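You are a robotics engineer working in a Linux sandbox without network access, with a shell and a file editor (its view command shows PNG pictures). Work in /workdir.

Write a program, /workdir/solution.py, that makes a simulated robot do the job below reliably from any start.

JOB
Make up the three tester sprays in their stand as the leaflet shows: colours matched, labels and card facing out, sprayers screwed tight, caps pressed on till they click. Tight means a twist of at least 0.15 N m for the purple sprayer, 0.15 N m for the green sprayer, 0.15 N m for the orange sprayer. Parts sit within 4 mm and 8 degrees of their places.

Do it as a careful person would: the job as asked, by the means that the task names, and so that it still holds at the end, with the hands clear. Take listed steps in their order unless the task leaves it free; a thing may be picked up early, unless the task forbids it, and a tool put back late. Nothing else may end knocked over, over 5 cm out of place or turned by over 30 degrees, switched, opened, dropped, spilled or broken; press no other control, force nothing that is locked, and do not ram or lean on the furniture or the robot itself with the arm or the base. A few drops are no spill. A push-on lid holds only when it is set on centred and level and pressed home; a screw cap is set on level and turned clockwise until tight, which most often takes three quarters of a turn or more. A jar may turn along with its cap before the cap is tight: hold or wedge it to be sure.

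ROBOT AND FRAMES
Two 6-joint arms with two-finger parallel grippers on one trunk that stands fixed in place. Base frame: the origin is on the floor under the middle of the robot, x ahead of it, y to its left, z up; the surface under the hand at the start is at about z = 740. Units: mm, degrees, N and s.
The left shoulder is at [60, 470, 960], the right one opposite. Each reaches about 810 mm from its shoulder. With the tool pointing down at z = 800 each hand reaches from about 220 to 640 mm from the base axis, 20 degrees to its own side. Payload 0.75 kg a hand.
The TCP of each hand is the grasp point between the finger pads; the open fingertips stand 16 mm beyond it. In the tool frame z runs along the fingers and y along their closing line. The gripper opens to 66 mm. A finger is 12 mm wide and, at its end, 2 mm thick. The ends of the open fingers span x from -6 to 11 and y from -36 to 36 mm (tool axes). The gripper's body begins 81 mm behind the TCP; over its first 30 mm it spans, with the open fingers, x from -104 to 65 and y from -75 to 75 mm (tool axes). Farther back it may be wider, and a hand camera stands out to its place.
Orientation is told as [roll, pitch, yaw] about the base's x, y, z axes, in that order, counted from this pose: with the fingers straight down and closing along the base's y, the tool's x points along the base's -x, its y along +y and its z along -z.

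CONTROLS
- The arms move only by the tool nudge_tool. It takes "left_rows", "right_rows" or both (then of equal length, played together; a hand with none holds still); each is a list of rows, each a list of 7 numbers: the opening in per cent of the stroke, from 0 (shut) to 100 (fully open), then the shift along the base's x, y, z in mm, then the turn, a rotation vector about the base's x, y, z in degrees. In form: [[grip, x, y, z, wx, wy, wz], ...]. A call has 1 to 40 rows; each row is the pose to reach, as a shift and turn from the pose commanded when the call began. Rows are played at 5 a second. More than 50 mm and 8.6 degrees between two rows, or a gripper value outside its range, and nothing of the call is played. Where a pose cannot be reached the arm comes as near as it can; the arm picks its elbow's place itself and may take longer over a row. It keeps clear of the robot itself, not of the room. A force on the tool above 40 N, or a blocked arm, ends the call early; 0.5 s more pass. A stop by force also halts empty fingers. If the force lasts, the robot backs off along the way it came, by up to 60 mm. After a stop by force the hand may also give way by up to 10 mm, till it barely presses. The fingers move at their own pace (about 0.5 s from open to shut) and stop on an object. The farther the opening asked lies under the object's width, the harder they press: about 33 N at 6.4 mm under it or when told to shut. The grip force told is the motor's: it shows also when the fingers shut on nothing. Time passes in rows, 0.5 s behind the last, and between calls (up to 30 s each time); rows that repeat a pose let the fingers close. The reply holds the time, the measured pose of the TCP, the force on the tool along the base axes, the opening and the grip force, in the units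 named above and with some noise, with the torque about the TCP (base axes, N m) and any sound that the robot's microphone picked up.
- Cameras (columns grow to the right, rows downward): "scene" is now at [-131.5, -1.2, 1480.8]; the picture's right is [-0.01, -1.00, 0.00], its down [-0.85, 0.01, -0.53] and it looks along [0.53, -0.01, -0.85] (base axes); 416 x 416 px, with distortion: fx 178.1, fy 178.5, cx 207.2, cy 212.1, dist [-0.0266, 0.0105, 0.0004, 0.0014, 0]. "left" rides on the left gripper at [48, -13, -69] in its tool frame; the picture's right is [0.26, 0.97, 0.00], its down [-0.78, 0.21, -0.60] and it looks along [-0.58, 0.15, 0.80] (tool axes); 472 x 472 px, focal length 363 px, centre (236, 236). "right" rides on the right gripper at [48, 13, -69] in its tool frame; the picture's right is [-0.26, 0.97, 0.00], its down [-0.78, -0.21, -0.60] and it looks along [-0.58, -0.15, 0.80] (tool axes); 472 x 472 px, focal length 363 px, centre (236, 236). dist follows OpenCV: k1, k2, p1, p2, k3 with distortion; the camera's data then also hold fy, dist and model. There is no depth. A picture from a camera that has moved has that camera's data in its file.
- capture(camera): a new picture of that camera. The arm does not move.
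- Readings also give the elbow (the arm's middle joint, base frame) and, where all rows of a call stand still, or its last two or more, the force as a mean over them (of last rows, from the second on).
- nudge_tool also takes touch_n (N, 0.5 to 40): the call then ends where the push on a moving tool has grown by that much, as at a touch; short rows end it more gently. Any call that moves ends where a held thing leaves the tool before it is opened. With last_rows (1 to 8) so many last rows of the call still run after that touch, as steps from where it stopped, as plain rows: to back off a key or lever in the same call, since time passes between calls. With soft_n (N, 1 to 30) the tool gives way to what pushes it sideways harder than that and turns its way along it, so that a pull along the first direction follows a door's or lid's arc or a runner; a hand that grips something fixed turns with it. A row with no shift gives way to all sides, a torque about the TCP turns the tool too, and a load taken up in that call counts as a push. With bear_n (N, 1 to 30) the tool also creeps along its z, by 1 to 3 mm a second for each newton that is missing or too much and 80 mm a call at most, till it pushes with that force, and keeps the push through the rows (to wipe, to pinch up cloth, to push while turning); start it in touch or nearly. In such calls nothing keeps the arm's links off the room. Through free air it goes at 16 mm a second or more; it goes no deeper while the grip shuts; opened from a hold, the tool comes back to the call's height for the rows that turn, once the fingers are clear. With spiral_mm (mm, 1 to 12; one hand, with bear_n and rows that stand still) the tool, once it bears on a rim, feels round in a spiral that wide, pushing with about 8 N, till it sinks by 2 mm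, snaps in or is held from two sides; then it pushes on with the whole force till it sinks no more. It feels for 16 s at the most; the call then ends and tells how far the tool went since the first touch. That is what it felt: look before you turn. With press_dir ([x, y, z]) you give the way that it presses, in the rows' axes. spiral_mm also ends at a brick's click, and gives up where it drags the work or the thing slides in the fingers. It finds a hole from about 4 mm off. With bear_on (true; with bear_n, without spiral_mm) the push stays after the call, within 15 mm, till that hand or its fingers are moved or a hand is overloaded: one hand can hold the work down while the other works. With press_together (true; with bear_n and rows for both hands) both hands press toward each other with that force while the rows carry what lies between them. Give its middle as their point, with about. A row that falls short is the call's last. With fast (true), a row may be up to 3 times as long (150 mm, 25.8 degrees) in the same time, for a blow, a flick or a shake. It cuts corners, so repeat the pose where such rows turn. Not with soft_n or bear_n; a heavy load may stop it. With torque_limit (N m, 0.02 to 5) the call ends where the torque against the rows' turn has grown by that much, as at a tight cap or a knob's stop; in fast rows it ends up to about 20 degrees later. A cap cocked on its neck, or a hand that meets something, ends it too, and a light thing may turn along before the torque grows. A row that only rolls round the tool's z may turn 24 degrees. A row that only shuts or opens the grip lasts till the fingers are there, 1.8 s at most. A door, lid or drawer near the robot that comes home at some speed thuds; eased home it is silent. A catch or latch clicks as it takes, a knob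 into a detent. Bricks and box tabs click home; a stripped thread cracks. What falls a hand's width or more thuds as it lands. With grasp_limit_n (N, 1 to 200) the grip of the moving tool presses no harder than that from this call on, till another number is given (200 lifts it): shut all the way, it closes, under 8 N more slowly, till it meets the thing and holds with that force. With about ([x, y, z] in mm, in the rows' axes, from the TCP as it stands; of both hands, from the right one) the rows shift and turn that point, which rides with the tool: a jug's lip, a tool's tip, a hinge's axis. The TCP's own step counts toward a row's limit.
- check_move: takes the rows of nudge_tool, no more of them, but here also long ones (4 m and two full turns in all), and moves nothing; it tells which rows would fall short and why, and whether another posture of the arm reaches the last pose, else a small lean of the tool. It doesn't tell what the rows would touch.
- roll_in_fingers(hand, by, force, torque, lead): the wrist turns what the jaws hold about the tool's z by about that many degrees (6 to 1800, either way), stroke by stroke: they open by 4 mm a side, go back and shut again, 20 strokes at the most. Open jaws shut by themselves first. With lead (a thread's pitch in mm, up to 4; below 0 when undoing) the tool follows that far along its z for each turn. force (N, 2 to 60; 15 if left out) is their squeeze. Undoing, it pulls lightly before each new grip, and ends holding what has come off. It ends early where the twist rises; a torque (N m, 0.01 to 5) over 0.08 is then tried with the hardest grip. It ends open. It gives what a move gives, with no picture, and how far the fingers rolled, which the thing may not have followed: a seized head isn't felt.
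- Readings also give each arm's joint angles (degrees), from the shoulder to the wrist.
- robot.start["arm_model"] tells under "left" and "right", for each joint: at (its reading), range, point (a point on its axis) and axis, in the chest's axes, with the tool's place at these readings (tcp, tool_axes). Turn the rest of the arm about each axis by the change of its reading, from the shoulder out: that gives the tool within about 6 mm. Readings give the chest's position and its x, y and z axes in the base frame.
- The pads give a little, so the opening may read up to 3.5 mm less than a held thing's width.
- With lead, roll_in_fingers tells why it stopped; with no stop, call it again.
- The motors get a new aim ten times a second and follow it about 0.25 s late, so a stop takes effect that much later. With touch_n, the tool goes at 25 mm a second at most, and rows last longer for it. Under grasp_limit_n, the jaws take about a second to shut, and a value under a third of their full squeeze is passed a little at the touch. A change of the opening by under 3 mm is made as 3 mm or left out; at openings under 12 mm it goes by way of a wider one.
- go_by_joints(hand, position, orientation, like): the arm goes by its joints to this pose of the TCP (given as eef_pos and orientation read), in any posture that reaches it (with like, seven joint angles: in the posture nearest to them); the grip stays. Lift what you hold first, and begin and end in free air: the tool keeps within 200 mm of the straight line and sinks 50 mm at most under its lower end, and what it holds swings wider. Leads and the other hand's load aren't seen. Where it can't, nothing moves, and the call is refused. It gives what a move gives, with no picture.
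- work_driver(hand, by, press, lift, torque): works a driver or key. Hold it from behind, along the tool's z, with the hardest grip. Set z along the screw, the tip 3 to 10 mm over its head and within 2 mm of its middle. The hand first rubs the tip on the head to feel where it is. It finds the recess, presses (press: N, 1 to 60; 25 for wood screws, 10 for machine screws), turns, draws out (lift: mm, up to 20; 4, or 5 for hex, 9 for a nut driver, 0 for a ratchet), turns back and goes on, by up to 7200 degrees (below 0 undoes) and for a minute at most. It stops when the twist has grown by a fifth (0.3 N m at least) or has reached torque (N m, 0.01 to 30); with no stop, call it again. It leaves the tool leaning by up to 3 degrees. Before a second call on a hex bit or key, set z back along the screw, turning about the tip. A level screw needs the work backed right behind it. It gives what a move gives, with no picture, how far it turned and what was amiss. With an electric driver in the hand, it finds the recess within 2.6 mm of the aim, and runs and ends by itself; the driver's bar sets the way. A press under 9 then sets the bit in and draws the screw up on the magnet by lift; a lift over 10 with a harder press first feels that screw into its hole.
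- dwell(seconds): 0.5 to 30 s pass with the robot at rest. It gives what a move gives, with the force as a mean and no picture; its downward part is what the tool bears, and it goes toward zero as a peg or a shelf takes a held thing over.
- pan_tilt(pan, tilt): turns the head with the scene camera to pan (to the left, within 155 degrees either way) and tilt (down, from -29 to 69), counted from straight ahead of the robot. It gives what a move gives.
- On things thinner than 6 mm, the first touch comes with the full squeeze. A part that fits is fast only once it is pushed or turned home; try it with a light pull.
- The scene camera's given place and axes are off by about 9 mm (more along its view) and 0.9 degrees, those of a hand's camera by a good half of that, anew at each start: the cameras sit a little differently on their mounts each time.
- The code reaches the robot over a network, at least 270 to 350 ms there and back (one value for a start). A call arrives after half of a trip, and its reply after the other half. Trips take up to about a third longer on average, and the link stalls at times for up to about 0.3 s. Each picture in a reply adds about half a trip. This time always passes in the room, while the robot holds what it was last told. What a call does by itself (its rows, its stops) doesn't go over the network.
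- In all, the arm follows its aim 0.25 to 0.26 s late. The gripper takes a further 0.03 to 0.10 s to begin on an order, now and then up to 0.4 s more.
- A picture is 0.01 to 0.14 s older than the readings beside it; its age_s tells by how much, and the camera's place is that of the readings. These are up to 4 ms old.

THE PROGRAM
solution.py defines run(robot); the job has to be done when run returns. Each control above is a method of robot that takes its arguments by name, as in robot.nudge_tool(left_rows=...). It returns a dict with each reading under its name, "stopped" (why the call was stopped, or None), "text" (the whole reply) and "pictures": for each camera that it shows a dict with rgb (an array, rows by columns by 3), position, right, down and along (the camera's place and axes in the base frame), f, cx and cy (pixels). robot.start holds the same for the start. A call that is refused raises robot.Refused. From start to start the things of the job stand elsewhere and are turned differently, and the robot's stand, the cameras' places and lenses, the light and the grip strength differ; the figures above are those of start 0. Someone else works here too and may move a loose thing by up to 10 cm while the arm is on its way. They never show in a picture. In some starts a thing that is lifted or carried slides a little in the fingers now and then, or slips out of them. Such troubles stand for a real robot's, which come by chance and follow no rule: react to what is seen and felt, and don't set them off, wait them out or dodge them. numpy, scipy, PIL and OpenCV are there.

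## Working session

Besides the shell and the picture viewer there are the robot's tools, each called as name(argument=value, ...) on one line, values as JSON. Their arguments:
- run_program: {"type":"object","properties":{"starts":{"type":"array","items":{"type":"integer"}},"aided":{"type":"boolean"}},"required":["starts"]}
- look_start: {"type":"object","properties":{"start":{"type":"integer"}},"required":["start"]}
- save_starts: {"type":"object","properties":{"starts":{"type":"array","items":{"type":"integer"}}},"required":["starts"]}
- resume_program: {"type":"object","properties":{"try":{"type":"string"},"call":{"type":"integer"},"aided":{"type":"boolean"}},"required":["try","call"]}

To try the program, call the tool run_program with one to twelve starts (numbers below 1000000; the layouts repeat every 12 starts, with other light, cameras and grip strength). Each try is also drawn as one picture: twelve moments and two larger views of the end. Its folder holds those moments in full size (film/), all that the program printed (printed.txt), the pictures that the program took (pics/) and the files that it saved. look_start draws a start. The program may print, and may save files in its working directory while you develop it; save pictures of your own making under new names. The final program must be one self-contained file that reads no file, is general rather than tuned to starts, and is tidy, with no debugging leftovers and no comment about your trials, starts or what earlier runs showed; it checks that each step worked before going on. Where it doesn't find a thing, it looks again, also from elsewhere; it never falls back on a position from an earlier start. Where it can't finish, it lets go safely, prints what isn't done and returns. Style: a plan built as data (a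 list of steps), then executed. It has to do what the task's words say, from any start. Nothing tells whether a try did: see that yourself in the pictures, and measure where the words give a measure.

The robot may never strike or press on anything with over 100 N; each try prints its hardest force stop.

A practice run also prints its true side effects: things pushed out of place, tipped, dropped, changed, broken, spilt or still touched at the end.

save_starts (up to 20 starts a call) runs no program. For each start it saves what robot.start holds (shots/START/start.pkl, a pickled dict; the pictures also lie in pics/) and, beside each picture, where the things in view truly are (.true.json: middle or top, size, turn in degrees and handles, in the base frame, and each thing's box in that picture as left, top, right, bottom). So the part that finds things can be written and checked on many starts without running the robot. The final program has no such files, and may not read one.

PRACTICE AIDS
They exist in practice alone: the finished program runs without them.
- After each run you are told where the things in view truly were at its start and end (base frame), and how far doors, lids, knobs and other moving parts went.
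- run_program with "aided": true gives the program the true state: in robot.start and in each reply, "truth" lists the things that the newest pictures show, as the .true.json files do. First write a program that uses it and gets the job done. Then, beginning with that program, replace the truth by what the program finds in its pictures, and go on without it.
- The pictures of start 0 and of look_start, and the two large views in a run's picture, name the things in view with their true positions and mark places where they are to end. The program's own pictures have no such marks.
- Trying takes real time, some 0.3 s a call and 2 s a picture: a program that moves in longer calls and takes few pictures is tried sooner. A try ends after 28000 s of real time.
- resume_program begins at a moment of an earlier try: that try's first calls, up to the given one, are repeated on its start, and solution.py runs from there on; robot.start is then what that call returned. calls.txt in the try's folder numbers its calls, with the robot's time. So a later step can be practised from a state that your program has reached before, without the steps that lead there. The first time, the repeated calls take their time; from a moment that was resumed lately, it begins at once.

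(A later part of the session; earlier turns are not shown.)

```bash
cd /workdir && cat src/g_bench.py src/i_plan.py
```

```text
# ----------------------------------------------------------------- looking

TOUR = {
    "left": [(-51, 14, 82, 1, 106, -4), (-29, 22, 78, 38, 76, 39), (-37, 34, 58, 35, 70, 66), (-13, 14, 85, 11, 60, 90),
             (2, 0, 109, -8, 56, 142), (-50, -4, 115, 41, 51, 124), (-68, 28, 71, 35, 63, 146), (-56, 35, 62, 40, 58, 134),
             (-49, 50, 35, 37, 67, 145), (-38, 29, 66, 34, 69, 148), (-51, -10, 117, 8, 80, 39), (-52, 30, 63, -4, 78, -16),
             (-41, 31, 56, -1, 77, -4), (-32, 41, 48, 8, 59, -55), (-31, 28, 66, 20, 68, -111), (-34, 38, 61, -35, 61, -119)],
    "right": [(43, -13, 124, -14, 83, 8), (23, 37, 56, -35, 105, -81), (41, 29, 69, -31, 61, -154), (63, 37, 56, -44, 93, -108),
              (63, 30, 70, -7, 109, 2), (44, 33, 58, -17, 83, 7), (12, 29, 66, 37, 72, 95), (30, 48, 45, 30, 52, 141),
              (5, 40, 52, 25, 64, 159), (-8, 42, 48, 36, 66, 143), (-15, 26, 73, 26, 61, 133), (19, 1, 112, 35, 56, 110),
              (1, -5, 115, 28, 69, 77), (-5, 20, 83, 6, 101, -13)]}


class Bench:
    """What the robot knows of the bench, and how it finds that out."""

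    def __init__(self, robot):
        self.calibration, self.bodies, self.doubted = Calibration(), [], set()
        self.arms = {hand: Arm(robot, hand, self.calibration) for hand in HANDS}
        self.planner = self.stand = self.pockets = None
        self.searches = collections.Counter()

    def get(self, kind, colour=None):
        return next((b for b in self.bodies if (b.kind, b.colour) == (kind, colour)), None)

    def besides(self, part):
        return [b for b in self.bodies if b is not part]

    def other(self, arm):
        return self.arms[HANDS[arm.hand == HANDS[0]]]

    def go(self, arm, q, part=None, grasp=None):
        """Takes an arm, and the part that it holds, to these joint angles."""
        balls, other = hand_balls(max(arm.gap, arm.opening)), self.other(arm)
        if part is not None:
            held = part_balls(part)
            balls = np.r_[balls, np.c_[carry(inv(grasp), held[:, :3]), held[:, 3]]]
        path, clear = self.planner.beside(other.bodies(other.q)).way(arm.hand, arm.q, q, balls, [part])
        if not clear and q is not PARKED:
            raise Trouble(f"the {arm.hand} arm has no clear way")
        arm.follow(path)

    def park(self, arm):
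        if not arm.parked:
            self.go(arm, PARKED)

    def travel(self, arm, q, part=None, grasp=None):
        """Goes there once the other arm is out of the way."""
        self.park(self.other(arm))
        self.go(arm, q, part, grasp)

    def look(self, arm):
        view, other = arm.look(), self.other(arm)
        view.other_arm = other.bodies(other.q)
        return view

    def tour(self):
        """Pictures of the whole bench."""
        views = []
        for arm in self.arms.values():
            for q in [*np.array(TOUR[arm.hand], float), PARKED]:
                if self.planner is None:
                    arm.follow([q])
                else:
                    self.travel(arm, q)
                views += [arm.look()] if q is not PARKED else []
        return views

    def survey(self):
        """Calibrates the cameras and finds the things."""
        self.bodies.clear()
        for arm in self.arms.values():
            arm.reset(PARKED)
        views = self.tour()
        self.calibration.take_in(views)
        cloud = self.calibration.from_features()
        place = outline_places(views, SHAPES["stand", None], [POCKET_TOP], np.arange(-30, 31, 3.0))[0][1]
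        self.stand = Body("stand", None, place)
        fit(self.stand, views, [], (4, 4, 4, 0.5, 0.5, 3))
        yaw = heading(self.stand.T[:3, 0])
        self.stand.T = pose([*self.stand.p[:2], TABLE], rz(yaw))
        self.calibration.from_edges(self.stand, [], (10, 7, 5, 3, 2, 2))
        self.bodies.append(self.stand)
        for kind, level in (("high rack", 60), ("low rack", 22)):
            rack, score = find_fixture(views, kind, level, yaw + np.array([-4, 0, 4]), self.bodies)
            self.bodies += [rack] * int(score > 0.5)
        merit, foot, card = find_card(views, self.bodies)
        note("card", card, merit=merit)
        self.bodies += [foot, card] * int(merit > 1.45)
        self.pockets = read_pockets(views, self.stand, self.bodies)
        self.stand.shape = stand_shape(self.pockets)
        bottles = [bottle for score, bottle in find_bottles(views, self.bodies, standing_bottles(views))[:3] if score > 0.35]
        self.bodies += bottles
        for bottle in bottles:
            self.refit(bottle, views, (1, 1, 0.7, 0.3, 0.3, 8), 0)
        for colour in range(3):
            self.bodies += [part for merit, part in guess_round_parts(views, colour, ROUND, self.bodies) if merit > 1.2]
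        clutter = Clutter(views, carry(self.calibration.trunk(), cloud), self.bodies)
        self.planner = Planner(self.calibration, self.bodies, clutter)
        self.calibration.take_in([])

    def looks(self, part, count, facing=None, far=NEAR):
        """Pictures of a part from several sides."""
        views, points = [], carry(part.T, part.shape.edges[::4, :3])
        for _ in range(count):
            hand, q = self.planner.viewpoint(part, points, self.arms, [v.eye for v in views], facing, far)
            self.travel(self.arms[hand], q)
            if self.arms[hand].opening < OPEN:
                self.arms[hand].jaws(OPEN)
            views.append(self.arms[hand].look())
        return views

    def refit(self, part, views, spread, play):
        """Corrects a part's pose by new pictures, and tells how well it agrees with them."""
        believed = part.T
        score = fit(part, views, self.bodies, spread, WIDE, play)
        for shift in np.r_[np.eye(3), -np.eye(3)] * 2 * spread[:3] if score < 0.55 else ():
            other = part.at(shifted(believed, shift))
            better = fit(other, views, self.besides(part), spread, WIDE, play)
            if better > score + 0.06:
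                score, part.T = better, other.T
        if part.kind == "bottle" and score > 0.25 and read_label(views, part, self.bodies):
            score = fit(part, views, self.bodies, spread, WIDE[2:], play)
        if part.kind == "cap" and score > 0.3 and looks_reversed(views, part, self.bodies):
            part.T = end_for_end(part).T
        if part.kind == "cartridge" and part.axis[2] < 0.9:
            turned = end_for_end(part)
            if fit(turned, views, self.besides(part), spread, WIDE, play) > score + 0.05:
                part.T = turned.T
        return score

    def confirm(self, part):
        """Measures a part in new pictures, and strikes it from the known ones unless they show it. Returns the pictures."""
        self.doubted.discard(part)
        self.bodies[:] = self.besides(part) + [part]
        views = self.looks(part, 3)
        score = self.refit(part, views, (3, 3, 3, 4, 4, 6), 0.5)
        note("locate", part, score=score)
        if score < 0.36:
            self.bodies.remove(part)
        return views

    def spot(self, kind, colour, views):
        """Adds such a part to the known ones if the views show it anywhere and a closer look bears that out."""
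        if kind == "bottle":
            places = standing_bottles(views) + lying_bottles(views, self.bodies)
            guesses = [bottle for score, bottle in find_bottles(views, self.bodies, places)
                       if score > 0.25 and self.planner.clutter.distance(bottle.core[None]) > 0]
        elif kind == "card":
            merit, foot, card = find_card(views, self.besides(self.get("foot")))
            guesses = [card] * int(merit > 1.45)
            if guesses:
                self.bodies[:] = self.besides(self.get("foot")) + [foot]
        else:
            guesses = [part for merit, part in guess_round_parts(views, colour, (kind,), self.bodies) if merit > 1.1]
        for part in guesses[:3]:
            note("spotted", part)
            with contextlib.suppress(Trouble):
                self.confirm(part)
            if part in self.bodies:
                return True
        return False

    def search(self, kind, colour):
        """Looks for a part on the whole bench, then closely round each thing that may hide it, then patch by patch."""
        self.searches[kind, colour] += 1
        hiders = [b for b in self.bodies if b.kind in ("stand", "high rack", "low rack", "foot")]
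        patches = [Body("bottle", None, pose([x, y, TABLE])) for x in (720, 290, 500) for y in range(290, -600, -210)]
        sights = [self.tour] + [functools.partial(self.looks, place, 5) for place in hiders] + [
            functools.partial(self.looks, place, 4, far=FAR) for place in patches]
        for sight in sights if self.searches[kind, colour] <= 2 else ():
            with contextlib.suppress(Trouble), self.planner.keeping_high():
                if self.spot(kind, colour, sight()):
                    self.searches[kind, colour] = 0
                    return
        raise Trouble(f"the {Body(kind, colour, pose())} is nowhere to be seen")

    def locate(self, part):
        """Looks where a part was last, and then round that place."""
        below = part.at(pose([*part.p[:2], TABLE]))
        with self.planner.keeping_high():
            views = self.confirm(part)
            if part not in self.bodies:
                self.spot(part.kind, part.colour, views + self.looks(below, 4, far=FAR))


# --------------------------------------------------------------------- job

Step = collections.namedtuple("Step", "action kind outcome")    # each is done for all parts of its kind
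PLAN = [
    Step("make_room", "sprayer", None),
    Step("make_room", "cartridge", None),
    Step("make_room", "cap", None),
    Step("place", "bottle", "in its pocket with the label out"),
    Step("place", "cartridge", "in its bottle"),
    Step("screw", "sprayer", "screwed tight"),
    Step("click", "cap", "pressed on"),
    Step("place", "card", "in its slot"),
    Step("inspect", "bottle", "seen in its place at the end"),
    Step("inspect", "cap", "seen in its place at the end"),
    Step("inspect", "card", "seen in its place at the end")]
ATTEMPTS = 5


class Job(Handling):
    """The actions of the plan. Each may be repeated, and raises Trouble unless it has worked."""

    def __init__(self, robot):
        super().__init__(robot)
        self.troubles = (Trouble, robot.Refused, ValueError, IndexError)
        self.mounted, self.clicked = {}, set()

    def loose(self):
        return [b for b in self.bodies if b.kind in FITTINGS and not self.at_home(b) and b not in self.mounted.values()]

    def find(self, kind, colour):
        """The part, after a new look at all whose places are in doubt."""
        while self.doubted:
            self.locate(next(iter(self.doubted)))
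        twins = [b for b in self.bodies if b.kind == "bottle" and self.get(b.kind, b.colour) is not b]
        for bottle in twins + [self.get(b.kind, b.colour) for b in twins]:
            bottle.colour, bottle.shape = None, SHAPES["bottle", None]
        for _ in range(5):
            if self.get(kind, colour) is not None:
                return self.get(kind, colour)
            if kind == "bottle" and self.get(kind) is not None:
                self.identify(self.get(kind))
            else:
                self.search(kind, colour)
        raise Trouble(f"the {Body(kind, colour, pose())} cannot be made out")

    def identify(self, bottle):
        """Looks for the bottle's label on each face; where none shows, moves it into the open."""
        for face in sorted(np.r_[bottle.T[:3, :2].T, -bottle.T[:3, :2].T], key=lambda face: -face[0]):
            if read_label(self.looks(bottle, 1, face), bottle, self.bodies):
                note("identified", bottle)
                return
        self.hop(bottle, None)

    def hop(self, part, goal, depth=0):
        """Moves the part to the goal, or to a rest on the way there; or else moves what hinders that."""
        leg = self.planner.route(part, goal)
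        note("route", part, cost=leg.cost, hand=leg.hand, lean=angle(leg.first[:3, 2], -UP), to=leg.place[:3, 3])
        if leg.cost < np.inf:
            self.take(part, leg)
            self.put(leg.place, leg.place @ leg.last, leg.place is goal)
            return
        ends = np.array([part.middle] + ([] if goal is None else [goal[:3, 3]]))
        others = sorted((b for b in self.loose() if b is not part and b.kind != "card"),
                        key=lambda b: norm(b.middle - ends).min())
        for count in range(1, min(len(others), 3) + 1) if depth < 2 else ():
            if self.planner.without(others[:count]).route(part, goal).cost < np.inf:
                self.hop(others[count - 1], None, depth + 1)
                return
        leg = self.planner.last_resort(part) if part.kind in TOPMOST else leg
        note("last resort", part, cost=leg.cost, hand=leg.hand)
        if leg.cost == np.inf:
            self.doubted.add(part)
            raise Trouble(f"there is no way to move the {part}")
        self.take(part, leg)
        self.set_aside()

    def make_room(self, kind, colour):
        """Moves a part into the open if it lies in the stand, or would be hard to reach once that is filled."""
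        filling = [Body(k, c, pose()) for k in ("bottle", "sprayer") for c in range(3)]
        filling = [body.at(self.home(body)) for body in filling]
        for _ in range(3):
            part = self.find(kind, colour)
            earlier = [b for b in self.bodies if b.kind in list(FITTINGS)[:list(FITTINGS).index(kind)]]
            later = self.planner.without(earlier).beside(filling).grasp_costs(part, part.T, [part]).min()
            unfilled = self.planner.without(earlier).grasp_costs(part, part.T, [part]).min()
            room = self.planner.without(self.bodies).beside(filling).room(shifted(part.T, 10 * UP), part_balls(part))
            if room > 6 and later <= unfilled + 4:
                return
            self.hop(part, None)

    def place(self, kind, colour):
        for _ in range(7):
            part = self.find(kind, colour)
            if not self.at_home(self.holder(part)):
                raise Trouble(f"what is to hold the {part} is not in its place")
            if self.at_home(part):
                return part
            self.hop(part, self.goal(part))
        raise Trouble(f"the {part} does not get to its place")

    def screw(self, kind, colour):
        if colour in self.mounted:
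            self.gauge(self.mounted[colour])
        else:
            self.mounted[colour] = self.place(kind, colour)
        sprayer = self.mounted[colour]
        try:
            if angle(sprayer.axis, UP) > 4:
                self.straighten(sprayer)
            self.tighten(sprayer)
        finally:
            self.doubted.discard(sprayer)
        if not self.gauge(sprayer):
            raise Trouble(f"the {sprayer} is not upright and screwed down")

    def click(self, kind, colour):
        cap = self.place(kind, colour)
        self.press(cap)
        if self.snaps() <= len(self.clicked):
            raise Trouble(f"the {cap} did not click")
        self.clicked.add(colour)
        self.doubted.discard(cap)

    def inspect(self, kind, colour):
        part = self.find(kind, colour)
        score = self.refit(part, self.looks(part, 2, -self.stand.T[:3, 0]), (2, 2, 2, 2, 2, 4), 0.5)
        note("inspect", part, score=score, off=offset(part.T, self.home(part)))
        if score < 0.3 or not self.at_home(part):
            self.doubted.add(part)
            raise Trouble(f"the {part} is not in its place")

    def recover(self):
        """Puts down what is held, and takes both arms out of the way."""
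        for _ in range(3):
            with contextlib.suppress(*self.troubles):
                if self.hold is not None:
                    self.set_aside()
        for arm in self.arms.values():
            with contextlib.suppress(*self.troubles):
                if not arm.parked and self.planner is not None:
                    self.let_go(None, arm)
        for arm in self.arms.values():
            with contextlib.suppress(*self.troubles):
                if self.planner is not None:
                    self.park(arm)
                arm.reset(PARKED)
                arm.jaws(OPEN)

    def attempt(self, action, *arguments):
        """Tries an action once, and tells whether it worked."""
        try:
            getattr(self, action)(*arguments)
            snap(" ".join(map(str, (action, *arguments))))
            return True
        except self.troubles as trouble:
            print(f"Setback: {trouble}.")
            if not isinstance(trouble, Trouble): traceback.print_exc(file=__import__("sys").stdout)
            self.recover()
            snap("recovered")
            return False

    def work(self, plan):
        """Carries out the plan, and returns what is not done."""
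        if self.planner is None and not any(self.attempt("survey") for _ in range(3)):
            return ["the bench could not be made out"]
        undone = []
        for action, kind, outcome in plan:
            colours = [None] if kind == "card" else [0, 1, 2]
            for _ in range(ATTEMPTS if outcome else 2):
                colours = [colour for colour in colours if not self.attempt(action, kind, colour)]
            undone += [f"the {Body(kind, colour, pose())} is not {outcome}" for colour in colours if outcome]
        for arm in self.arms.values():
            self.attempt("park", arm)
        return undone
```

```bash
cd /workdir && cat src/h_job.py dev/rec.py dev/full.py
```

```text
# ---------------------------------------------------------------- handling

Fitting = collections.namedtuple("Fitting", "height rest squeeze gates")    # final height, first rest above it, N
Gate = collections.namedtuple("Gate", "kind mouth play")    # what the part enters, how far above its final height
FITTINGS = {
    "bottle": Fitting(POCKET_FLOOR, 0, 28, [Gate("stand", POCKET_TOP - POCKET_FLOOR, 1.6)]),
    "cartridge": Fitting(POCKET_FLOOR + NECK_TOP - FLANGE, 0, 15, [Gate("bottle", FLANGE, 1.2)]),
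    "sprayer": Fitting(POCKET_FLOOR + 80, 4.8, 20, [Gate("cartridge", 77, 2.0), Gate("bottle", NECK_TOP - 80, 1.2)]),
    "cap": Fitting(POCKET_FLOOR + 80 + COLLAR_TOP, 1.7, 12, [Gate("sprayer", 20, 1.4)]),
    "card": Fitting(SLOT_FLOOR, 0, 20, [Gate("stand", SLOT_TOP - SLOT_FLOOR, 1.4)])}
TIGHT = 0.2    # N m beyond the wrist's own friction
SLIDES = [pose()] + [pose(shift) for shift in ([0, 0, 6], [0, 0, 12], [0, 0, -6], [6, 0, 0], [-6, 0, 0])] + [
    pose(PAD - 6 * UP, ry(turn)) @ pose(6 * UP - PAD) for turn in (-24, -12, 12, 24)]


def held_doubt(part, tool, shift, turn):
    """How sure a part's pose in the fingers is, as an information matrix."""
    at_pads = np.eye(6)
    at_pads[:3, 3:] = np.radians(np.cross(np.eye(3), carry(tool, PAD - 5 * UP) - part.p)).T
    spread = np.array([shift, 0.7, shift, 0.7 * turn, turn, 0.7 * turn])
    rows = block_diag(tool[:3, :3].T, tool[:3, :3].T) @ at_pads / spread[:, None]
    return rows.T @ rows


def squared(grasp):
    """The grasp once the pads have turned the part parallel to themselves."""
    pad, closing = carry(grasp, PAD - 4 * UP), grasp[:3, 1]
    return pose(pad, rot(unit(np.cross(closing, UP)) * (angle(closing, UP) - 90))) @ pose(-pad) @ grasp


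class Hold:
    """An arm with a part in its fingers; grasp is the tool's pose in the part's frame."""

    def __init__(self, arm, part, grasp):
        self.arm, self.part, self.grasp = arm, part, grasp
        self.width, self.origin = arm.gap, (part.T, arm.T)

    @property
    def T(self):
        return self.arm.T @ inv(self.grasp)

    @property
    def tip(self):
        """The part's lower end, in the tool frame."""
        return carry(inv(self.grasp), self.part.shape.bounds[0] * UP)

    def tool_pose(self, place, wanted):
        """The tool's pose with the part at the place; a round part is turned to bring it near the wanted one."""
        if self.part.kind not in ROUND:
            return place @ self.grasp
        turn = place[:3, :3].T @ wanted[:3, :3] @ self.grasp[:3, :3].T
        return place @ pose(R=rz(np.degrees(np.arctan2(turn[1, 0] - turn[0, 1], turn[0, 0] + turn[1, 1])))) @ self.grasp


class Handling(Bench):
    """Takes parts and puts them down."""
    hold = None

    def home(self, part):
        """Where the part is to end."""
        if part is self.stand:
            return part.T
        x, y = (SLOT_X, 0) if part.kind == "card" else (0, POCKET_YS[self.pockets.index(part.colour)])
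        return self.stand.T @ pose([x, y, FITTINGS[part.kind].height])

    def holder(self, part, gate=0):
        kind = FITTINGS[part.kind].gates[gate].kind
        return self.stand if kind == "stand" else self.get(kind, part.colour)

    def goal(self, part, gate=-1):
        """Its home, moved onto the axis of the part that it goes into or over."""
        goal = self.home(part)
        if part.kind in ROUND:
            goal[:2, 3] = self.holder(part, gate).core[:2]
        return goal

    def at_home(self, part):
        if part is self.stand:
            return True
        if part is None or (part.kind == "bottle" and part.colour is None) or not self.at_home(self.holder(part)):
            return False
        miss = offset(part.T, self.goal(part))
        turn = angle(part.axis, UP) if part.kind in ROUND else norm(miss[3:])
        return norm(miss[:2]) < 5 and -4 < miss[2] < FITTINGS[part.kind].rest + 3.5 and turn < 8

    def look(self, arm):
        """A new picture. Loose parts that it should show, and does not, come into doubt."""
        view, held = super().look(arm), self.hold and self.hold.part
        if held:
            held.T = self.hold.T
        for part in self.besides(held):
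            if part.kind in ROUND and norm(part.p - view.eye) < 420 and not self.at_home(part):
                points = carry(part.T, np.outer(part.shape.waist + np.linspace(-5, 5, 6), UP))
                if view.shows(points, self.besides(part)).all() and part.colour not in view.pick(view.tints, view.project(points)):
                    if part not in self.doubted: note("suspect", part)
                    self.doubted.add(part)
        return view

    def widest(self, part, T, width):
        """The widest opening with which the fingers can come to this pose."""
        stops = T @ pose(np.outer([0, -BACK_OFF / 2, -BACK_OFF], UP))
        gaps = np.minimum(width + np.array([30, 22, 15, 9]), OPEN)
        rooms = np.array([self.planner.room(stops, hand_balls(gap), [part], 6).min() for gap in gaps])
        return gaps[np.argmax(rooms > rooms.max() - 0.5)]

    def above(self, arm, T, height):
        """The pose raised by that much, or as far as the arm reaches."""
        raised = shifted(T, np.outer(np.linspace(height, 0, 9), UP))
        return raised[np.argmax(leeway(arm.angles(raised)) > 1)]

    def approach(self, part, arm, grasp, width):
        """Brings the open fingers before the part, and measures it from there."""
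        near = part.T @ grasp @ pose(-BACK_OFF * UP)
        self.travel(arm, arm.angles(self.above(arm, near, 45)))
        self.doubted.add(part)
        if arm.gap < OPEN - 3 and self.planner.room(arm.T, hand_balls(OPEN)) > 5:
            arm.jaws(OPEN)
        views = [self.look(arm)]
        arm.opening = self.widest(part, part.T @ grasp, width)
        arm.line(near)
        views.append(self.look(arm))
        believed, upright = part.T, abs(part.axis[2]) > 0.995
        score = self.refit(part, views, (2, 2, 1.2, 2 - 1.6 * upright, 2 - 1.6 * upright, 3), 0.3)
        note("approach", part, score=score, moved=offset(part.T, believed))
        if score < 0.35 or norm(offset(part.T, believed)[3:]) > 30:
            part.T = believed
            raise Trouble(f"the {part} is not as it was")

    def grip(self, part, arm, T, width, force):
        """Shuts the fingers on the part with the tool at this pose."""
        arm.settle(T, 1.0, PAD, 3)
        arm.jaws(0, force)
        if arm.squeeze < 0.6 * force:
            arm.jaws(0, force)
        if not max(width - 4.5, -1) < arm.gap < width + 3:
            raise Trouble(f"the fingers missed the {part}")

    def let_go(self, part, arm):
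        """Opens the fingers and draws them back."""
        arm.jaws(min(self.widest(part, arm.T, arm.gap), arm.gap + 16))
        self.hold = None
        arm.line(arm.T @ pose(-BACK_OFF * UP), pace=0.5)
        clear = self.above(arm, arm.T, 30)
        arm.opening = max(arm.opening, OPEN * (self.planner.room(np.array([arm.T, clear]), hand_balls(OPEN)).min() > 5))
        arm.line(clear)

    def take(self, part, leg):
        """Grips the part and lifts it."""
        arm = self.arms[leg.hand]
        self.approach(part, arm, leg.first, leg.width)
        arm.settle(part.T @ leg.first @ pose(-14 * UP), 1.5, PAD, 2)
        self.grip(part, arm, part.T @ leg.first, leg.width, FITTINGS[part.kind].squeeze)
        aside = carry(inv(arm.T) @ part.T @ leg.first, PAD) * [0, 1, 0]
        self.hold = Hold(arm, part, squared(inv(part.T) @ arm.T @ pose(aside)))
        arm.line(self.above(arm, arm.T, max(LIFT[part.kind], 45)), pace=0.4)
        self.measure([arm])

    def measure(self, arms, holder=None):
        """Measures how the part sits in the fingers. Returns how the holder is shifted in the same pictures."""
        hold, part, views = self.hold, self.hold.part, [self.look(arm) for arm in arms]
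        tool, tries = views[0].tool, []
        for slide in SLIDES:
            part.T = tool @ slide @ inv(hold.grasp)
            score = fit(part, views, self.bodies, held_doubt(part, tool, len(arms), 1.5 * len(arms)), WIDE, 1.2)
            tries.append((score + 0.07 * (not tries), part.T))
        score, part.T = max(tries, key=lambda pair: pair[0])
        if hold.arm.gap < 1.2 and (hold.width > 1.8 or score < 0.25):
            note("lost", part, score=score, gap=hold.arm.gap)
            part.T, self.hold = shifted(hold.T, (TABLE + 25 - carry(hold.T, hold.part.shape.blocks[0, :3])[2]) * UP), None
            raise Trouble(f"the {part} is no longer in the fingers")
        if score < 0.25 or hold.arm.gap < hold.width - 2.5:
            note("blind", part, score=score, gap=hold.arm.gap)
            part.T = part.T if score > 0.35 else hold.T
            if holder is not None:
                raise Trouble(f"the {part} has shifted in the fingers")
        shift, scores = np.zeros(3), None
        if holder is not None:
            believed = holder.T
            scores = fit_together([(part, held_doubt(part, tool, 2, 3)), (holder, (2.2, 2.2, 1.8, 0.3, 0.3, 1))],
                                  views, self.bodies, WIDE[1:], 1.2)
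            shift, holder.T = carry(holder.T @ inv(believed), part.p) - part.p, believed
        note("measure", part, k=int(np.argmax([t[0] for t in tries])), score=score, both=np.round(scores or 0, 2).tolist(), moved=offset(inv(tool) @ part.T, inv(hold.grasp)), shift=shift, gap=hold.arm.gap)
        hold.grasp = inv(part.T) @ tool
        return shift

    def call_helper(self, place, wanted):
        """Brings the other hand's camera to where it sees the held part go to the place."""
        arm, part, helper = self.hold.arm, self.hold.part, self.other(self.hold.arm)
        planner = self.planner.beside(arm.bodies(arm.q) + arm.bodies(arm.angles(self.hold.tool_pose(place, wanted))))
        points = part.shape.edges[::4, :3]
        points = np.r_[carry(shifted(place, FITTINGS[part.kind].gates[0].mouth * UP), points), carry(place, points)]
        eye = (arm.T @ MOUNT[arm.hand])[:3, 3]
        _, q = planner.viewpoint(part, points, {helper.hand: helper}, [eye], None if part.kind in ROUND else -place[:3, 0])
        helper.opening = OPEN
        self.go(helper, q)
        return helper

    def lower(self, T, start, end):
        """Lowers the tool from start to end above the pose T. Returns the height at which it stays."""
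        arm = self.hold.arm
        heights = np.r_[start - 7, np.linspace(start - 13, end, max(int((start - end - 3) / 18) + 1, 1) + 1)]
        for height in sorted({max(height, end) for height in heights}, reverse=True):
            arm.line(shifted(T, height * UP), pace=0.3)
            reached = (carry(arm.T, self.hold.tip) - carry(T, self.hold.tip))[2]
            note("down", height=height, off=carry(arm.T, self.hold.tip) - carry(shifted(T, height * UP), self.hold.tip), force=arm.force)
            if reached > height + 5:
                break
        return reached

    def centre(self, place, wanted, height, arms, holder, play):
        """Holds the part that high over the place, as the holder shows it. Returns the tool's pose at the place."""
        hold = self.hold
        for _ in arms:
            T = hold.tool_pose(shifted(place, self.measure(arms, holder)), wanted)
            if norm(carry(hold.arm.T, hold.tip) - carry(shifted(T, height * UP), hold.tip)) < play * 0.4:
                break
            hold.arm.settle(shifted(T, height * UP), play * 0.45, hold.tip)
        return T

    def put(self, place, wanted, final=False):
        """Sets the held part down, at its home or on a rest, and lets go."""
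        hold, arm, part = self.hold, self.hold.arm, self.hold.part
        _, rest, _, gates = FITTINGS[part.kind]
        if final:
            holders, places = zip(*((self.holder(part, k), self.goal(part, k)) for k in range(len(gates))))
        elif part.kind == "card":
            holders, places = [self.get("foot")], [place]
        else:
            rest, gates, holders, places = 0, [Gate("table", 2, 3)], [None], [place]
        height = gates[0].mouth + 22
        self.travel(arm, arm.angles(self.above(arm, hold.tool_pose(place, wanted), height)), part, hold.grasp)
        part.T = hold.T
        arms, k = [arm] + ([self.call_helper(place, wanted)] if holders[0] else []), 0
        for attempt in range(10):
            aside = rz(137.0 * attempt)[:, 0] * gates[k].play * 0.6 * (attempt > 1 + k)
            height = min(height, gates[k].mouth + 3)
            T = self.centre(shifted(places[k], aside), wanted, height, arms, holders[k], gates[k].play)
            height = self.lower(T, height, gates[k + 1].mouth + 3 if gates[k + 1:] else rest - 2.5)
            if height < rest + 4.5:
                miss = -self.measure(arms, holders[k]) + part.p - places[k][:3, 3]
                note("seated", part, miss=miss)
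                if miss[2] < rest + 4 and norm(miss[:2]) < 5 or not holders[k]:
                    break
                height = gates[k].mouth
            if gates[k + 1:] and height < gates[k + 1].mouth + 6:
                k += 1
            else:
                k -= k > 0 and height > gates[k].mouth + 6
                height = min(height + 5, gates[k].mouth + 3)
                arm.line(shifted(T, height * UP), pace=0.3)
        else:
            raise Trouble(f"the {part} does not go into its place")
        self.let_go(part, arm)
        part.T = hold.tool_pose(shifted(places[k], [*miss[:2], rest]), wanted) @ inv(hold.grasp)
        spread = (2, 2, 2, 0.5, 0.5, 4) if holders[k] else (1, 1, 0.4, 0.3, 0.3, 3)
        score = self.refit(part, [self.look(a) for a in arms], spread, 1.0)
        note("put", part, score=score, off=part.p - place[:3, 3], lean=angle(part.axis, place[:3, 2]))
        if score > 0.45:
            self.doubted.discard(part)

    def set_aside(self):
        """Puts the held part on a rest, or else back where it was."""
        hold, arm, part = self.hold, self.hold.arm, self.hold.part
        self.measure([arm])
        arm.line(self.above(arm, arm.T, LIFT[part.kind] * (part.p[2] < TABLE + 170)), pace=0.4)
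        place, wanted = self.planner.best_rest(part, arm.hand, hold.grasp, hold.width) or hold.origin
        self.put(place, wanted)

    def gauge(self, sprayer):
        """Measures a sprayer on its bottle, and tells whether it is upright and screwed down."""
        views, seat = self.looks(sprayer, 2), self.goal(sprayer)
        tries = [(sprayer.at(shifted(seat, rise * UP)), 0.5) for rise in (0, FITTINGS["sprayer"].rest)]
        tries += [(sprayer.at(seat @ pose(-80 * UP, rz(turn) @ ry(10) @ rz(-turn)) @ pose(82 * UP)), 3) for turn in range(0, 360, 45)]
        scores = [fit(body, views, self.besides(sprayer), (2, 2, 3, lean, lean, 1), WIDE, 0.3) - 0.03 * lean for body, lean in tries]
        sprayer.T = tries[np.argmax(scores)][0].T
        note("screwed", sprayer, rise=sprayer.p[2] - seat[2, 3], lean=angle(sprayer.axis, UP), scores=np.round(scores, 2).tolist())
        return max(scores) > 0.3 and sprayer.p[2] - seat[2, 3] < 2.6 and angle(sprayer.axis, UP) < 4

    def straighten(self, sprayer):
        """Sets a bottle that leans in its pocket upright, by the sprayer's collar."""
        hand, grasps = self.planner.stroke(sprayer)
        arm, upright = self.arms[hand], pose([*self.home(sprayer)[:2, 3], sprayer.p[2] - 2])
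        self.approach(sprayer, arm, grasps[0], 31)
        self.grip(sprayer, arm, sprayer.T @ grasps[0], 31, 20)
        arm.settle(upright @ grasps[0], 1.5, PAD, 2)
        sprayer.T = upright
        self.let_go(sprayer, arm)

    def tighten(self, sprayer):
        """Screws the sprayer down in strokes, till the twist is high in two grips in a row."""
        sprayer.T = pose(sprayer.p)
        hand, grasps = self.planner.stroke(sprayer)
        arm, twists, firm = self.arms[hand], [], False
        self.approach(sprayer, arm, grasps[0], 31)
        poses = pose(sprayer.p) @ grasps
        path = arm.angles(shifted(poses, -np.outer(1 + np.arange(len(poses)) / 24, UP)))
        for _ in range(4 + 200 // (len(path) - 1)):
            self.grip(sprayer, arm, poses[0], 31, 27)
            k, width, was_firm, firm = 0, arm.gap, firm, False
            while k < len(path) - 1 and not firm and arm.gap > width - 1.2:
                steps = path[k + 1:k + (3 if was_firm and k < 8 else 5)]
                stopped = arm.follow(steps, torque_limit=TIGHT + 0.08)
                k += len(steps)
                twists.append(arm.torque[2])
                firm = stopped or twists[-1] > TIGHT + np.clip(np.median(twists), 0.03, 0.08)
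                if firm: note("firm", sprayer, k=k, n=len(twists), stopped=stopped, twist=twists[-1], true=tr(sprayer))
            if firm and was_firm and k <= 8:
                note("tight", sprayer, hand=hand, lean=angle(poses[0, :3, 2], -UP), n=len(twists), base=np.median(twists), last=np.round(twists[-4:], 2).tolist())
                self.let_go(sprayer, arm)
                return
            arm.jaws(44)
            arm.follow(arm.angles(poses[k::-1]))
        note("loose", sprayer, twists=np.round(twists, 2).tolist())
        raise Trouble(f"the {sprayer} does not get tight")

    def snaps(self):
        return sum("snap" in sound or "click" in sound for arm in self.arms.values() for sound in arm.sounds)

    def press(self, cap):
        """Presses on the cap with shut fingers, harder and harder till it clicks."""
        cap.T = pose(cap.p)
        hand, grasp = self.planner.poke(cap)
        arm, snaps = self.arms[hand], self.snaps()
        self.approach(cap, arm, grasp, 36)
        T = pose(cap.p) @ grasp
        arm.jaws(0)
        arm.settle(shifted(T, 4 * UP), 0.8, PAD)
        for force in (4, 10, 14, 18, 22):
            arm.follow([arm.angles(shifted(T, -2 * UP))], pace=0.4, push=np.array([0, 0, -force, 0, 0, 0.0]))
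            note("press", cap, force=force, off=offset(arm.T, T)[:3], felt=arm.force, true=tr(cap))
            if self.snaps() > snaps:
                break
        arm.line(shifted(T, 30 * UP), pace=0.4)
        arm.jaws(OPEN)

# ---- dev recorder
import pickle,time,traceback,base64,zlib
np.set_printoptions(precision=1,suppress=True,linewidth=200)
class Rec:
    def __init__(s,robot):
        global REC
        REC=s;s.robot=robot;s.Refused=robot.Refused;s.start=robot.start;s.log=[('start',{},s.slim(robot.start),0)];s.t0=time.time();s.looks=[];s.snaps={};s.truth=None;s.job=None;s.base=0;s.clock=0
    def slim(s,o):
        o={k:v for k,v in o.items() if k not in('pictures','arm_model')}
        if 'text' in o: o['text']='\n'.join(l for l in o['text'].split('\n') if l.split(':')[0] not in o and 'joints allow' not in l)
        return o
    def __getattr__(s,name):
        def call(**k):
            try: o=getattr(s.robot,name)(**k)
            except s.Refused as e:
                s.log.append((name,k,{'refused':str(e)},time.time()-s.t0));raise
            s.log.append((name,k,s.slim(o),time.time()-s.t0));s.truth=o.get('truth') if name=='capture' else None;s.clock=o.get('clock',s.clock)
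            if s.log[-1][2].get('text','').strip() and name!='capture': print('   [%d] >>'%s.n,s.log[-1][2]['text'].strip()[:300].replace('\n',' / '))
            if 'heard' in o: print('   [%d] heard'%s.n,o['heard'])
            return o
        return call
    @property
    def n(s): return s.base+len(s.log)-1
    def save(s): pickle.dump(dict(log=s.log,looks=s.looks,snaps=s.snaps,field=s.job.planner.clutter.field.astype(np.float16) if s.job and s.job.planner else None),open('log.pkl','wb'))
def bodies_state(job): return [(b.kind,b.colour,b.T.copy()) for b in job.bodies]
def snap(tag):
    j=REC.job;c=j.calibration;K=c.KEPT
    if j.planner is None or tag.startswith('park') or any(s['call']==REC.n for s in REC.snaps.values()): return
    tag=str(REC.n)+' '+tag
    REC.snaps[tag]=dict(call=REC.n,x=c.x[:K].copy(),info=np.linalg.inv(np.linalg.inv(c.info)[:K,:K]),bodies=bodies_state(j),pockets=j.pockets,
        arms={h:{k:v for k,v in a.__dict__.items() if k not in('robot','calibration')} for h,a in j.arms.items()},extra=dict(clicked=set(j.clicked)),doubted=[j.bodies.index(b) for b in j.doubted])
    for a in REC.snaps[tag]['arms'].values(): a['sounds']=[s for s in a['sounds'] if s]
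    print(f'== {tag} t={REC.clock:.0f}')
def restore(job,blob):
    S,filled=pickle.loads(zlib.decompress(base64.b64decode(blob)));c=job.calibration;c.x=np.array(S['x']);c.mean=c.x.copy();c.info=np.array(S['info']);REC.base=S['call']
    job.bodies[:]=[Body(k,col,np.array(T)) for k,col,T in S['bodies']];job.stand=job.bodies[0];job.pockets=S['pockets'];job.__dict__.update(S['extra']);job.doubted={job.bodies[i] for i in S['doubted']};job.stand.shape=stand_shape(job.pockets)
    for h,a in job.arms.items(): a.__dict__.update(S['arms'][h])
    C=Clutter.__new__(Clutter);C.field=ndimage.distance_transform_edt(~filled,10.)-5;job.planner=Planner(c,job.bodies,C)
_look=Arm.look
def look(arm):
    v=_look(arm);REC.looks.append(dict(call=REC.n,hand=v.hand,gap=v.gap,T=v.T.copy(),tool=v.tool.copy(),bodies=bodies_state(REC.job),truth=REC.truth));return v
Arm.look=look
TNAMES={**{('bottle',i):b+' tester bottle' for i,b in enumerate(('lavender','lime','sandal'))},('card',None):'tester card',
 **{(k,i):c+n for i,c in enumerate(COLOURS) for n,k in((' scent cartridge','cartridge'),(' sprayer','sprayer'),(' spray cap','cap'))}}
def note(what,part=None,**k):
    s=f'[{REC.n}] {what} {part or ""} '+' '.join(f'{a}={v:.2f}' if isinstance(v,(float,np.floating)) else f'{a}={v}' for a,v in k.items())
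    for t in REC.truth or []:
        if part is not None and t['name']==TNAMES.get((part.kind,part.colour)):
            s+=f" TRUE mine-{part.middle-t['centre']} tilt {t['tilt']}/{angle(part.axis,UP):.1f} yaw {t['yaw']:.0f}"+(f"/{wrap(heading(part.T[:3,0])-90):.0f}" if part.kind in('bottle','card') else '')
    print(s)
def tr(part):
    for t in REC.log[-1][2].get('truth') or []:
        if t['name']==TNAMES.get((part.kind,part.colour)): return f"{t['centre']} y{t['yaw']:.0f} t{t['tilt']}"
def run(robot):
  import io,sys
  r=Rec(robot);plan=PLAN;out=sys.stdout;sys.stdout=open('out.txt','w',1)
  try:
    j=r.job=Job(r)
    if BLOB:
        restore(j,BLOB);plan=PLAN[FIRST:]
    undone=j.work(plan[:LAST])
  except Exception: undone=['CRASH'];traceback.print_exc(file=sys.stdout)
  finally: r.save();sys.stdout.close();sys.stdout=out
  print('UNDONE',undone,'setbacks',open('out.txt').read().count('Setback'))
```

```bash
cd /workdir && cat dev/dry.py dev/ld.py dev/mem.py dev/tly.py dev/ed.py dev/sm.py dev/cl.py dev/lk.py; ls runs | tr '\n' ' '; df -h /workdir | tail -1; free -m
```

```text
exec(open('/workdir/dev/lk.py').read().split("if __name__")[0])
import traceback
OUT=[]
def note(what,part=None,**k):
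    if what=='route': OUT.append(f"{str(part)[0]}{part.kind[:3]}:{k['cost']:.0f}{k['hand'][0]}{k['lean']:.0f}"+('' if k['to'][2]>TABLE+5 and abs(k['to'][2]-755)>4 else '>'))
def snap(t): pass
def tr(p): pass
class Fake:
    start={h+k:v for h in HANDS for k,v in(('_orientation',[0,0,0]),('_eef_pos',[300,0,1000]),('_finger_gap',66),('_grasp_force',0),('_ft_force',[0,0,0]),('_ft_torque',[0,0,0]))};start['text']='';Refused=KeyError
def load(run,call=None,cls=None):
    D=pickle.load(open(f'/workdir/runs/{run}/log.pkl','rb'));S=[s for s in D['snaps'].values() if call in(None,s['call'])][0]
    j=(cls or Dry)(Fake);c=j.calibration;c.x=np.array(S['x']);j.bodies[:]=[Body(k,col,np.array(T)) for k,col,T in S['bodies']];j.stand=j.bodies[0];j.pockets=S['pockets']
    C=Clutter.__new__(Clutter);C.field=D['field'].astype(float);j.planner=Planner(c,j.bodies,C)
    for a in j.arms.values(): a.q=PARKED.copy()
    j.truth={}
    for e in D['log'][:S['call']+1]:
        for t in e[2].get('truth') or []:
            if t['name'] in NAMES: j.truth[NAMES[t['name']]]=t
    return j
class Dry(Job):
    def take(s,part,leg): s.hold=Hold(s.arms[leg.hand],part,leg.last);s.hold.width=leg.width
    def put(s,place,wanted,final=0): s.hold.part.T=place;s.hold=None
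    def set_aside(s): h=s.hold;s.put(*s.planner.best_rest(h.part,h.arm.hand,h.grasp,h.width),None)
    def screw(s,k,c): p=s.place(k,c);h,g=s.planner.stroke(p);OUT.append(f'T{h[0]}{5*len(g)-5}')
    def click(s,k,c): s.planner.poke(s.place(k,c))
    def inspect(s,*a): pass
    def recover(s): s.doubted.clear()
    def park(s,a): pass
    def identify(s,b):
        (k,c),t=min(((n,t) for n,t in s.truth.items() if n[0]=='bottle'),key=lambda x:norm(b.middle-x[1]['centre']));b.colour=c;b.shape=SHAPES[k,c];b.T=pose(b.p,truepose(t)[:3,:3])
    def search(s,k,c): s.bodies.append(Body(k,c,truepose(s.truth[k,c])))
if __name__=='__main__':
  for st in sys.argv[2:]:
    j=load(f'016_start{st}');L=int(st)%12
    if sys.argv[1]=='see':
        o=[]
        for n,t in j.truth.items():
            b=j.get(*n)
            if b is None: o.append(f'MISSING {n} {t["centre"]}');continue
            e=norm(b.middle-t['centre']);a=abs(angle(b.axis,UP)-t['tilt']);y=abs(wrap(heading(b.T[:3,0])-90-t['yaw'])) if n[0] in('bottle','card') else 0
            if e>6.5 or a>7 or y>7: o.append(f'{b} off {e:.0f} {a:.0f} {y:.0f}')
        print(L,len(j.bodies),[str(b) for b in j.bodies if b.colour is None][1:],j.pockets,o)
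    else:
        OUT.clear();t=time.time();ATTEMPTS=2;u=j.work(PLAN);print(L,'%.0fs'%(time.time()-t),' '.join(OUT),u,flush=True)
import glob,json,pickle,os,sys,time
os.environ.setdefault('OMP_NUM_THREADS','1')
from PIL import Image
for _f in sorted(glob.glob('/workdir/src/*.py')): exec(compile(open(_f).read(),_f,'exec'))
np.set_printoptions(precision=2,suppress=True,linewidth=200)
if 'View' not in globals():
  class View:
    def __init__(s,hand,pic,gap=66):
        s.hand=hand;s.rgb=pic['rgb'];s.f=pic['f'];s.centre=np.array([pic['cx'],pic['cy']])-.5
        s.T=pose(pic['position'],Rotation.from_matrix(np.transpose([pic['right'],pic['down'],pic['along']])).as_matrix())
        s.q=inverse(hand,s.T@inv(MOUNT[hand]))
def loadpic(f):
    p=json.load(open(f[:-4]+'.json'));p['rgb']=np.array(Image.open(f).convert('RGB'));return p
def loadviews(run,skip0=True):
    V=[]
    for f in sorted(glob.glob(run+'/pics/*.png'),key=lambda f:int(os.path.basename(f).split('_')[0])):
        h=f[:-4].split('_')[-1]
        if h=='scene' or (skip0 and '/000_' in f): continue
        v=View(h,loadpic(f),66);v.name=os.path.basename(f)[:-4];V.append(v)
    return V
def truth(s):
    T={}
    for c in ['scene','left','right']:
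        for t in json.load(open(f'/workdir/shots/{s}/pics/000_{c}.true.json'))['things']: T[t['name']]=t
    return T
def readq(o,h): return inverse(h,pose(o[h+'_eef_pos'],Rotation.from_euler('xyz',o[h+'_orientation'],degrees=True).as_matrix()@np.diag([-1,1,-1])))
def loadrun(run):
    "views of a recorded run, with gap, truth and call number"
    L=pickle.load(open(run+'/log.pkl','rb'));V=loadviews(run);k=0;last=L[0][2]
    for i,(n,kw,o,t) in enumerate(L):
        if 'left_finger_gap' in o:last=o
        if n=='capture' and kw['camera']!='scene':
            v=V[k];k+=1;v.gap=last[v.hand+'_finger_gap'];v.truth=o.get('truth');v.call=i
    return L,V
def draw(view,bodies,k=2,fingers=True):
    im=cv2.resize((255*np.clip(view.rgb/190.,0,1)**.7).astype(np.uint8),None,fx=k,fy=k,interpolation=cv2.INTER_CUBIC)
    for b in bodies+(view.fingers() if fingers else []):
        e=Edges(b,view,bodies if b.kind!='finger' else []);e.locate()
        for p in e.pixels: cv2.circle(im,(int((p[0]+.5)*k*8-4),int((p[1]+.5)*k*8-4)),7,(0,255,255),-1,cv2.LINE_AA,3)
    return np.ascontiguousarray(im[::-1,::-1])
def sheet(rows,out='/workdir/m.png'):
    W=max(sum(i.shape[1] for i in r) for r in rows);H=sum(max(i.shape[0] for i in r) for r in rows);M=np.zeros((H,W,3),np.uint8);y=0
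    for r in rows:
        x=0
        for i in r: M[y:y+i.shape[0],x:x+i.shape[1]]=i;x+=i.shape[1]
        y+=max(i.shape[0] for i in r)
    Image.fromarray(M).save(out)
NAMES={**{b+' tester bottle':('bottle',i) for i,b in enumerate(('lavender','lime','sandal'))},'tester card':('card',None),
 **{c+n:(k,i) for i,c in enumerate(COLOURS) for n,k in((' scent cartridge','cartridge'),(' sprayer','sprayer'),(' spray cap','cap'))}}
def truepose(t):
    k=NAMES[t['name']][0];mid={'bottle':46,'cartridge':22,'sprayer':-6.8,'cap':12.5,'card':27.5}[k]
    R=rz(t['yaw']+90) if k in('bottle','card') and t['tilt']<10 else rz(t['yaw'])@ry(t['tilt'])
    return pose(np.array(t['centre'])-R[:,2]*mid,R)
"""offline survey from saved pics: time and peak memory by stage"""
exec(open('/workdir/dev/dry.py').read().split("if __name__=='__main__':\n  for st")[0])
import resource
def rss():
print('start',rss())
def wrap_(name,owner=None):
    f=getattr(owner,name) if owner else globals()[name]
    def w(*a,**k):
        t=time.process_time();r=f(*a,**k);print(f'{name:20s} {time.process_time()-t:5.1f}s rss,peak',rss());return r
    setattr(owner,name,w) if owner else globals().__setitem__(name,w)
for n in 'find_fixture find_card find_bottles guess_round_parts link_features read_pockets'.split(): wrap_(n)
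wrap_('adjust',Calibration);wrap_('from_edges',Calibration);wrap_('__init__',Clutter);wrap_('route',Planner);wrap_('viewpoint',Planner);wrap_('stroke',Planner);wrap_('last_resort',Planner);wrap_('way',Planner)
class M(Dry):
    def tour(s): return loadviews('/workdir/runs/'+sys.argv[1])[:30]
Arm.reset=lambda s,q:None
j=M(Fake);wrap_('tour',M);j.survey();print('after',rss(),[str(b) for b in j.bodies])
for a in j.arms.values(): a.q=PARKED.copy()
p=j.get('sprayer',0);j.planner.route(p,j.home(p));p=j.get('bottle',0);j.planner.route(p,j.home(p));j.planner.last_resort(p)
j.planner.viewpoint(p,carry(p.T,p.shape.edges[::4,:3]),j.arms,[]);j.planner.way('left',PARKED,np.array(TOUR['left'][3],float),hand_balls(66))
p=j.get('sprayer',0);p.T=j.home(p);j.planner.stroke(p)
print('total cpu',time.process_time())
exec(open('/workdir/dev/lk.py').read().split("if __name__")[0])
def note(*a,**k): pass
CASES=(('019_start73',152,165,1),('019_start74',176,188,1),('019_start79',205,224,2),('019_start81',191,203,2))
def case(r,a,b,col):
    L=looks(r);V=[L[c] for c in L.calls if a<=c<=b];B=V[-1].bodies;t=next(v.truth['bottle',col] for v in V[::-1] if ('bottle',col) in v.truth)
    return V,[x for x in B if not(x.kind=='bottle' and x.colour==col)],t
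if __name__=='__main__':
  ims=[]
  for c in CASES:
    V,B,t=case(*c);print(c,len(V),t['centre'],t['yaw'])
    for name,W in (('all',V),('far',V[-3:])):
        t0=time.time();P=lying_bottles(W,B);t1=time.time();F=find_bottles(W,B,P);print(' ',name,'%.1f %.1f'%(t1-t0,time.time()-t1),[round(norm(carry(T,46*UP)-t['centre'])) for T in P[::2]],[(round(s,2),round(norm(b.middle-t['centre'])),round(heading(b.axis))) for s,b in F[:4]])
        if name=='all': ims.append([draw(v,[F[0][1]],1,False) for v in V[-4:]])
    print('   standing',[(round(s,2),b.p.round()) for s,b in find_bottles(V,B,standing_bottles(V,B))])
  sheet(ims)
def sub(f,a,b):
    f='/workdir/'+f;s=open(f).read();assert s.count(a)>=1,(f,a);open(f,'w').write(s.replace(a,b,1))
def between(f,a,b,new):
    f='/workdir/'+f;s=open(f).read();i=s.index(a);j=s.index(b,i) if b else len(s);open(f,'w').write(s[:i]+new+s[j:])
A,B1,B2,B3,C,D,E,F,G,H,I=['src/'+n+'.py' for n in 'a_kin b1_shape b2_models b3_view c_calib d_find e_arm f_plan g_bench h_job i_plan'.split()]
"""compact summary of dev logs: python3 dev/sm.py RUNPREFIX"""
import sys,glob,re,pickle
for d in sorted(glob.glob(f'/workdir/runs/{sys.argv[1]}*')):
    o=[];m=0;lo=9;jam=0
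    for l in open(d+'/out.txt'):
        w=l.split()
        if not w: continue
        if 'Setback' in l: o.append('\n   !! '+l[9:].strip()+' ');continue
        if '>>' in l and 'go_by' not in l: o.append('{'+l.strip()[:90]+'}');continue
        if w[0][0]!='[' or len(w)<2: 
            if w[0]!='==': o.append(l.strip()[:150])
            continue
        k=w[1];g=lambda n:re.search(' '+n+r'=(\[[^\]]*\]|\S+)',l).group(1)
        if k=='route': o.append(f"{w[0]}{w[2][0]}{w[3][:4] if w[2]!='card' else 'ard'}:{g('hand')[0]}{float(g('lean')):.0f}");m=0;lo=9
        elif k=='approach' and float(g('score'))<.5: o.append('ap'+g('score'))
        elif k=='measure':
            m+=1;lo=min(lo,float(g('score')))
            if g('k')!='0': o.append('slid'+g('k'))
        elif k=='put': o.append(f"m{m}"+(f"lo{lo}" if lo<.45 else '')+(f"p{g('score')}" if float(g('score'))<.55 else ''))
        elif k=='tight': o.append(f"T{g('n')}{g('last')}".replace(' ',''))
        elif k=='screwed': o.append('r'+g('rise'))
        elif k=='heard': o.append(w[2])
        elif k=='inspect' and float(g('score'))<.5: o.append('in'+g('score'))
        elif k in('locate','spotted','lost','identified','last','loose','suspect'): o.append(w[0]+' '.join(w[1:5]))
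    print(d[-12:],' '.join(o))
"""python3 dev/cl.py RUN A B [name-substr] : calls A..B"""
import pickle,sys,numpy as np
np.set_printoptions(precision=1,suppress=True,linewidth=200)
D=pickle.load(open(f'/workdir/runs/{sys.argv[1]}/log.pkl','rb'));L=D['log'];base=int(sys.argv[5]) if len(sys.argv)>5 else 0
for i in range(int(sys.argv[2]),int(sys.argv[3])+1):
    n,k,o,t=L[i-base];h=k.get('hand') or k.get('camera') or ('left' if 'left_rows' in k else 'right')
    s=f'{i} {n[:5]} {h[0]} t={o.get("clock",0):.0f}'
    if n=='nudge_tool': r=np.array(k[h+'_rows']);s+=f' n={len(r)} {r[-1].round(0).astype(int).tolist()} {k.get("grasp_limit_n","")}'
    if h+'_eef_pos' in o and n!='capture': s+=f" p={np.array(o[h+'_eef_pos']).round().astype(int).tolist()} gap={o[h+'_finger_gap']} g={o[h+'_grasp_force']} F={np.array(o[h+'_ft_force']).round().astype(int).tolist()} Tz={o[h+'_ft_torque'][2]}"
    if len(sys.argv)>4:
        for t in o.get('truth') or []:
            if sys.argv[4] in t['name']: s+=f" | {t['centre']} y{t['yaw']:.0f} t{t['tilt']:.0f}"
    print(s,o.get('heard',''),(o.get('stopped') or '')[:60])
exec(open('/workdir/dev/ld.py').read())
def looks(run):
    "dict call -> view (posed as in the run) with bodies before the look, truth"
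    run='/workdir/runs/'+run;D=pickle.load(open(run+'/log.pkl','rb'))
    fs=sorted([f for f in glob.glob(run+'/pics/*.png') if not f.endswith('scene.png') and '/000_' not in f],key=lambda f:int(os.path.basename(f).split('_')[0]))
    fs=fs[len(fs)-len(D['looks']):]
    class Lazy(dict):
        def __missing__(s,c):
            k=s.calls.index(c);l=D['looks'][k];v=View(l['hand'],loadpic(fs[k]),l['gap']);v.T=l['T'];v.tool=l['tool'];v.call=c
            v.bodies=[Body(*b) for b in l['bodies']];v.truth={NAMES[t['name']]:t for t in l['truth'] or [] if t['name'] in NAMES};v.info=l;s[c]=v;return v
    L=Lazy();L.calls=[l['call'] for l in D['looks']];L.D=D;return L
def get(B,k,c=None): return next(b for b in B if (b.kind,b.colour)==(k,c))
if __name__=='__main__':
    ims=[]
    for a in sys.argv[2:]:
        run,cs=a.split(':');L=looks(run)
        for c in cs.split(','):
            v=L[int(c.rstrip('o'))];im=draw(v,v.bodies if c.endswith('o') else [],1,c.endswith('o'));cv2.putText(im,c,(5,20),0,.6,(255,255,0),2);ims.append(im)
    n=int(sys.argv[1]);sheet([ims[i:i+n] for i in range(0,len(ims),n)])
002_start1 003_start0 004_start0 004_start8 005_start0 005_start1 005_start11 005_start3 005_start4 005_start7 006_start0 007_start12 007_start14 007_start17 007_start21 008_start24 009_start24 010_start24 010_start26 011_start24 011_start36 012_start24 013_start24 014_start24 015_start24 016_start48 016_start49 016_start50 016_start51 016_start52 016_start53 016_start54 016_start55 016_start56 016_start57 016_start58 016_start59 017_start60 017_start67 017_start71 018_start72 018_start73 018_start74 018_start75 018_start76 018_start77 018_start78 018_start79 018_start80 018_start81 018_start82 018_start83 019_start72 019_start73 019_start74 019_start75 019_start76 019_start77 019_start78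 019_start79 019_start80 019_start81 019_start82 019_start83 /dev/vda        252G  4.8G   77G   6% /
               total        used        free      shared  buff/cache   available
Mem:            3984         410        3522          13         313        3574
Swap:              0           0           0
```

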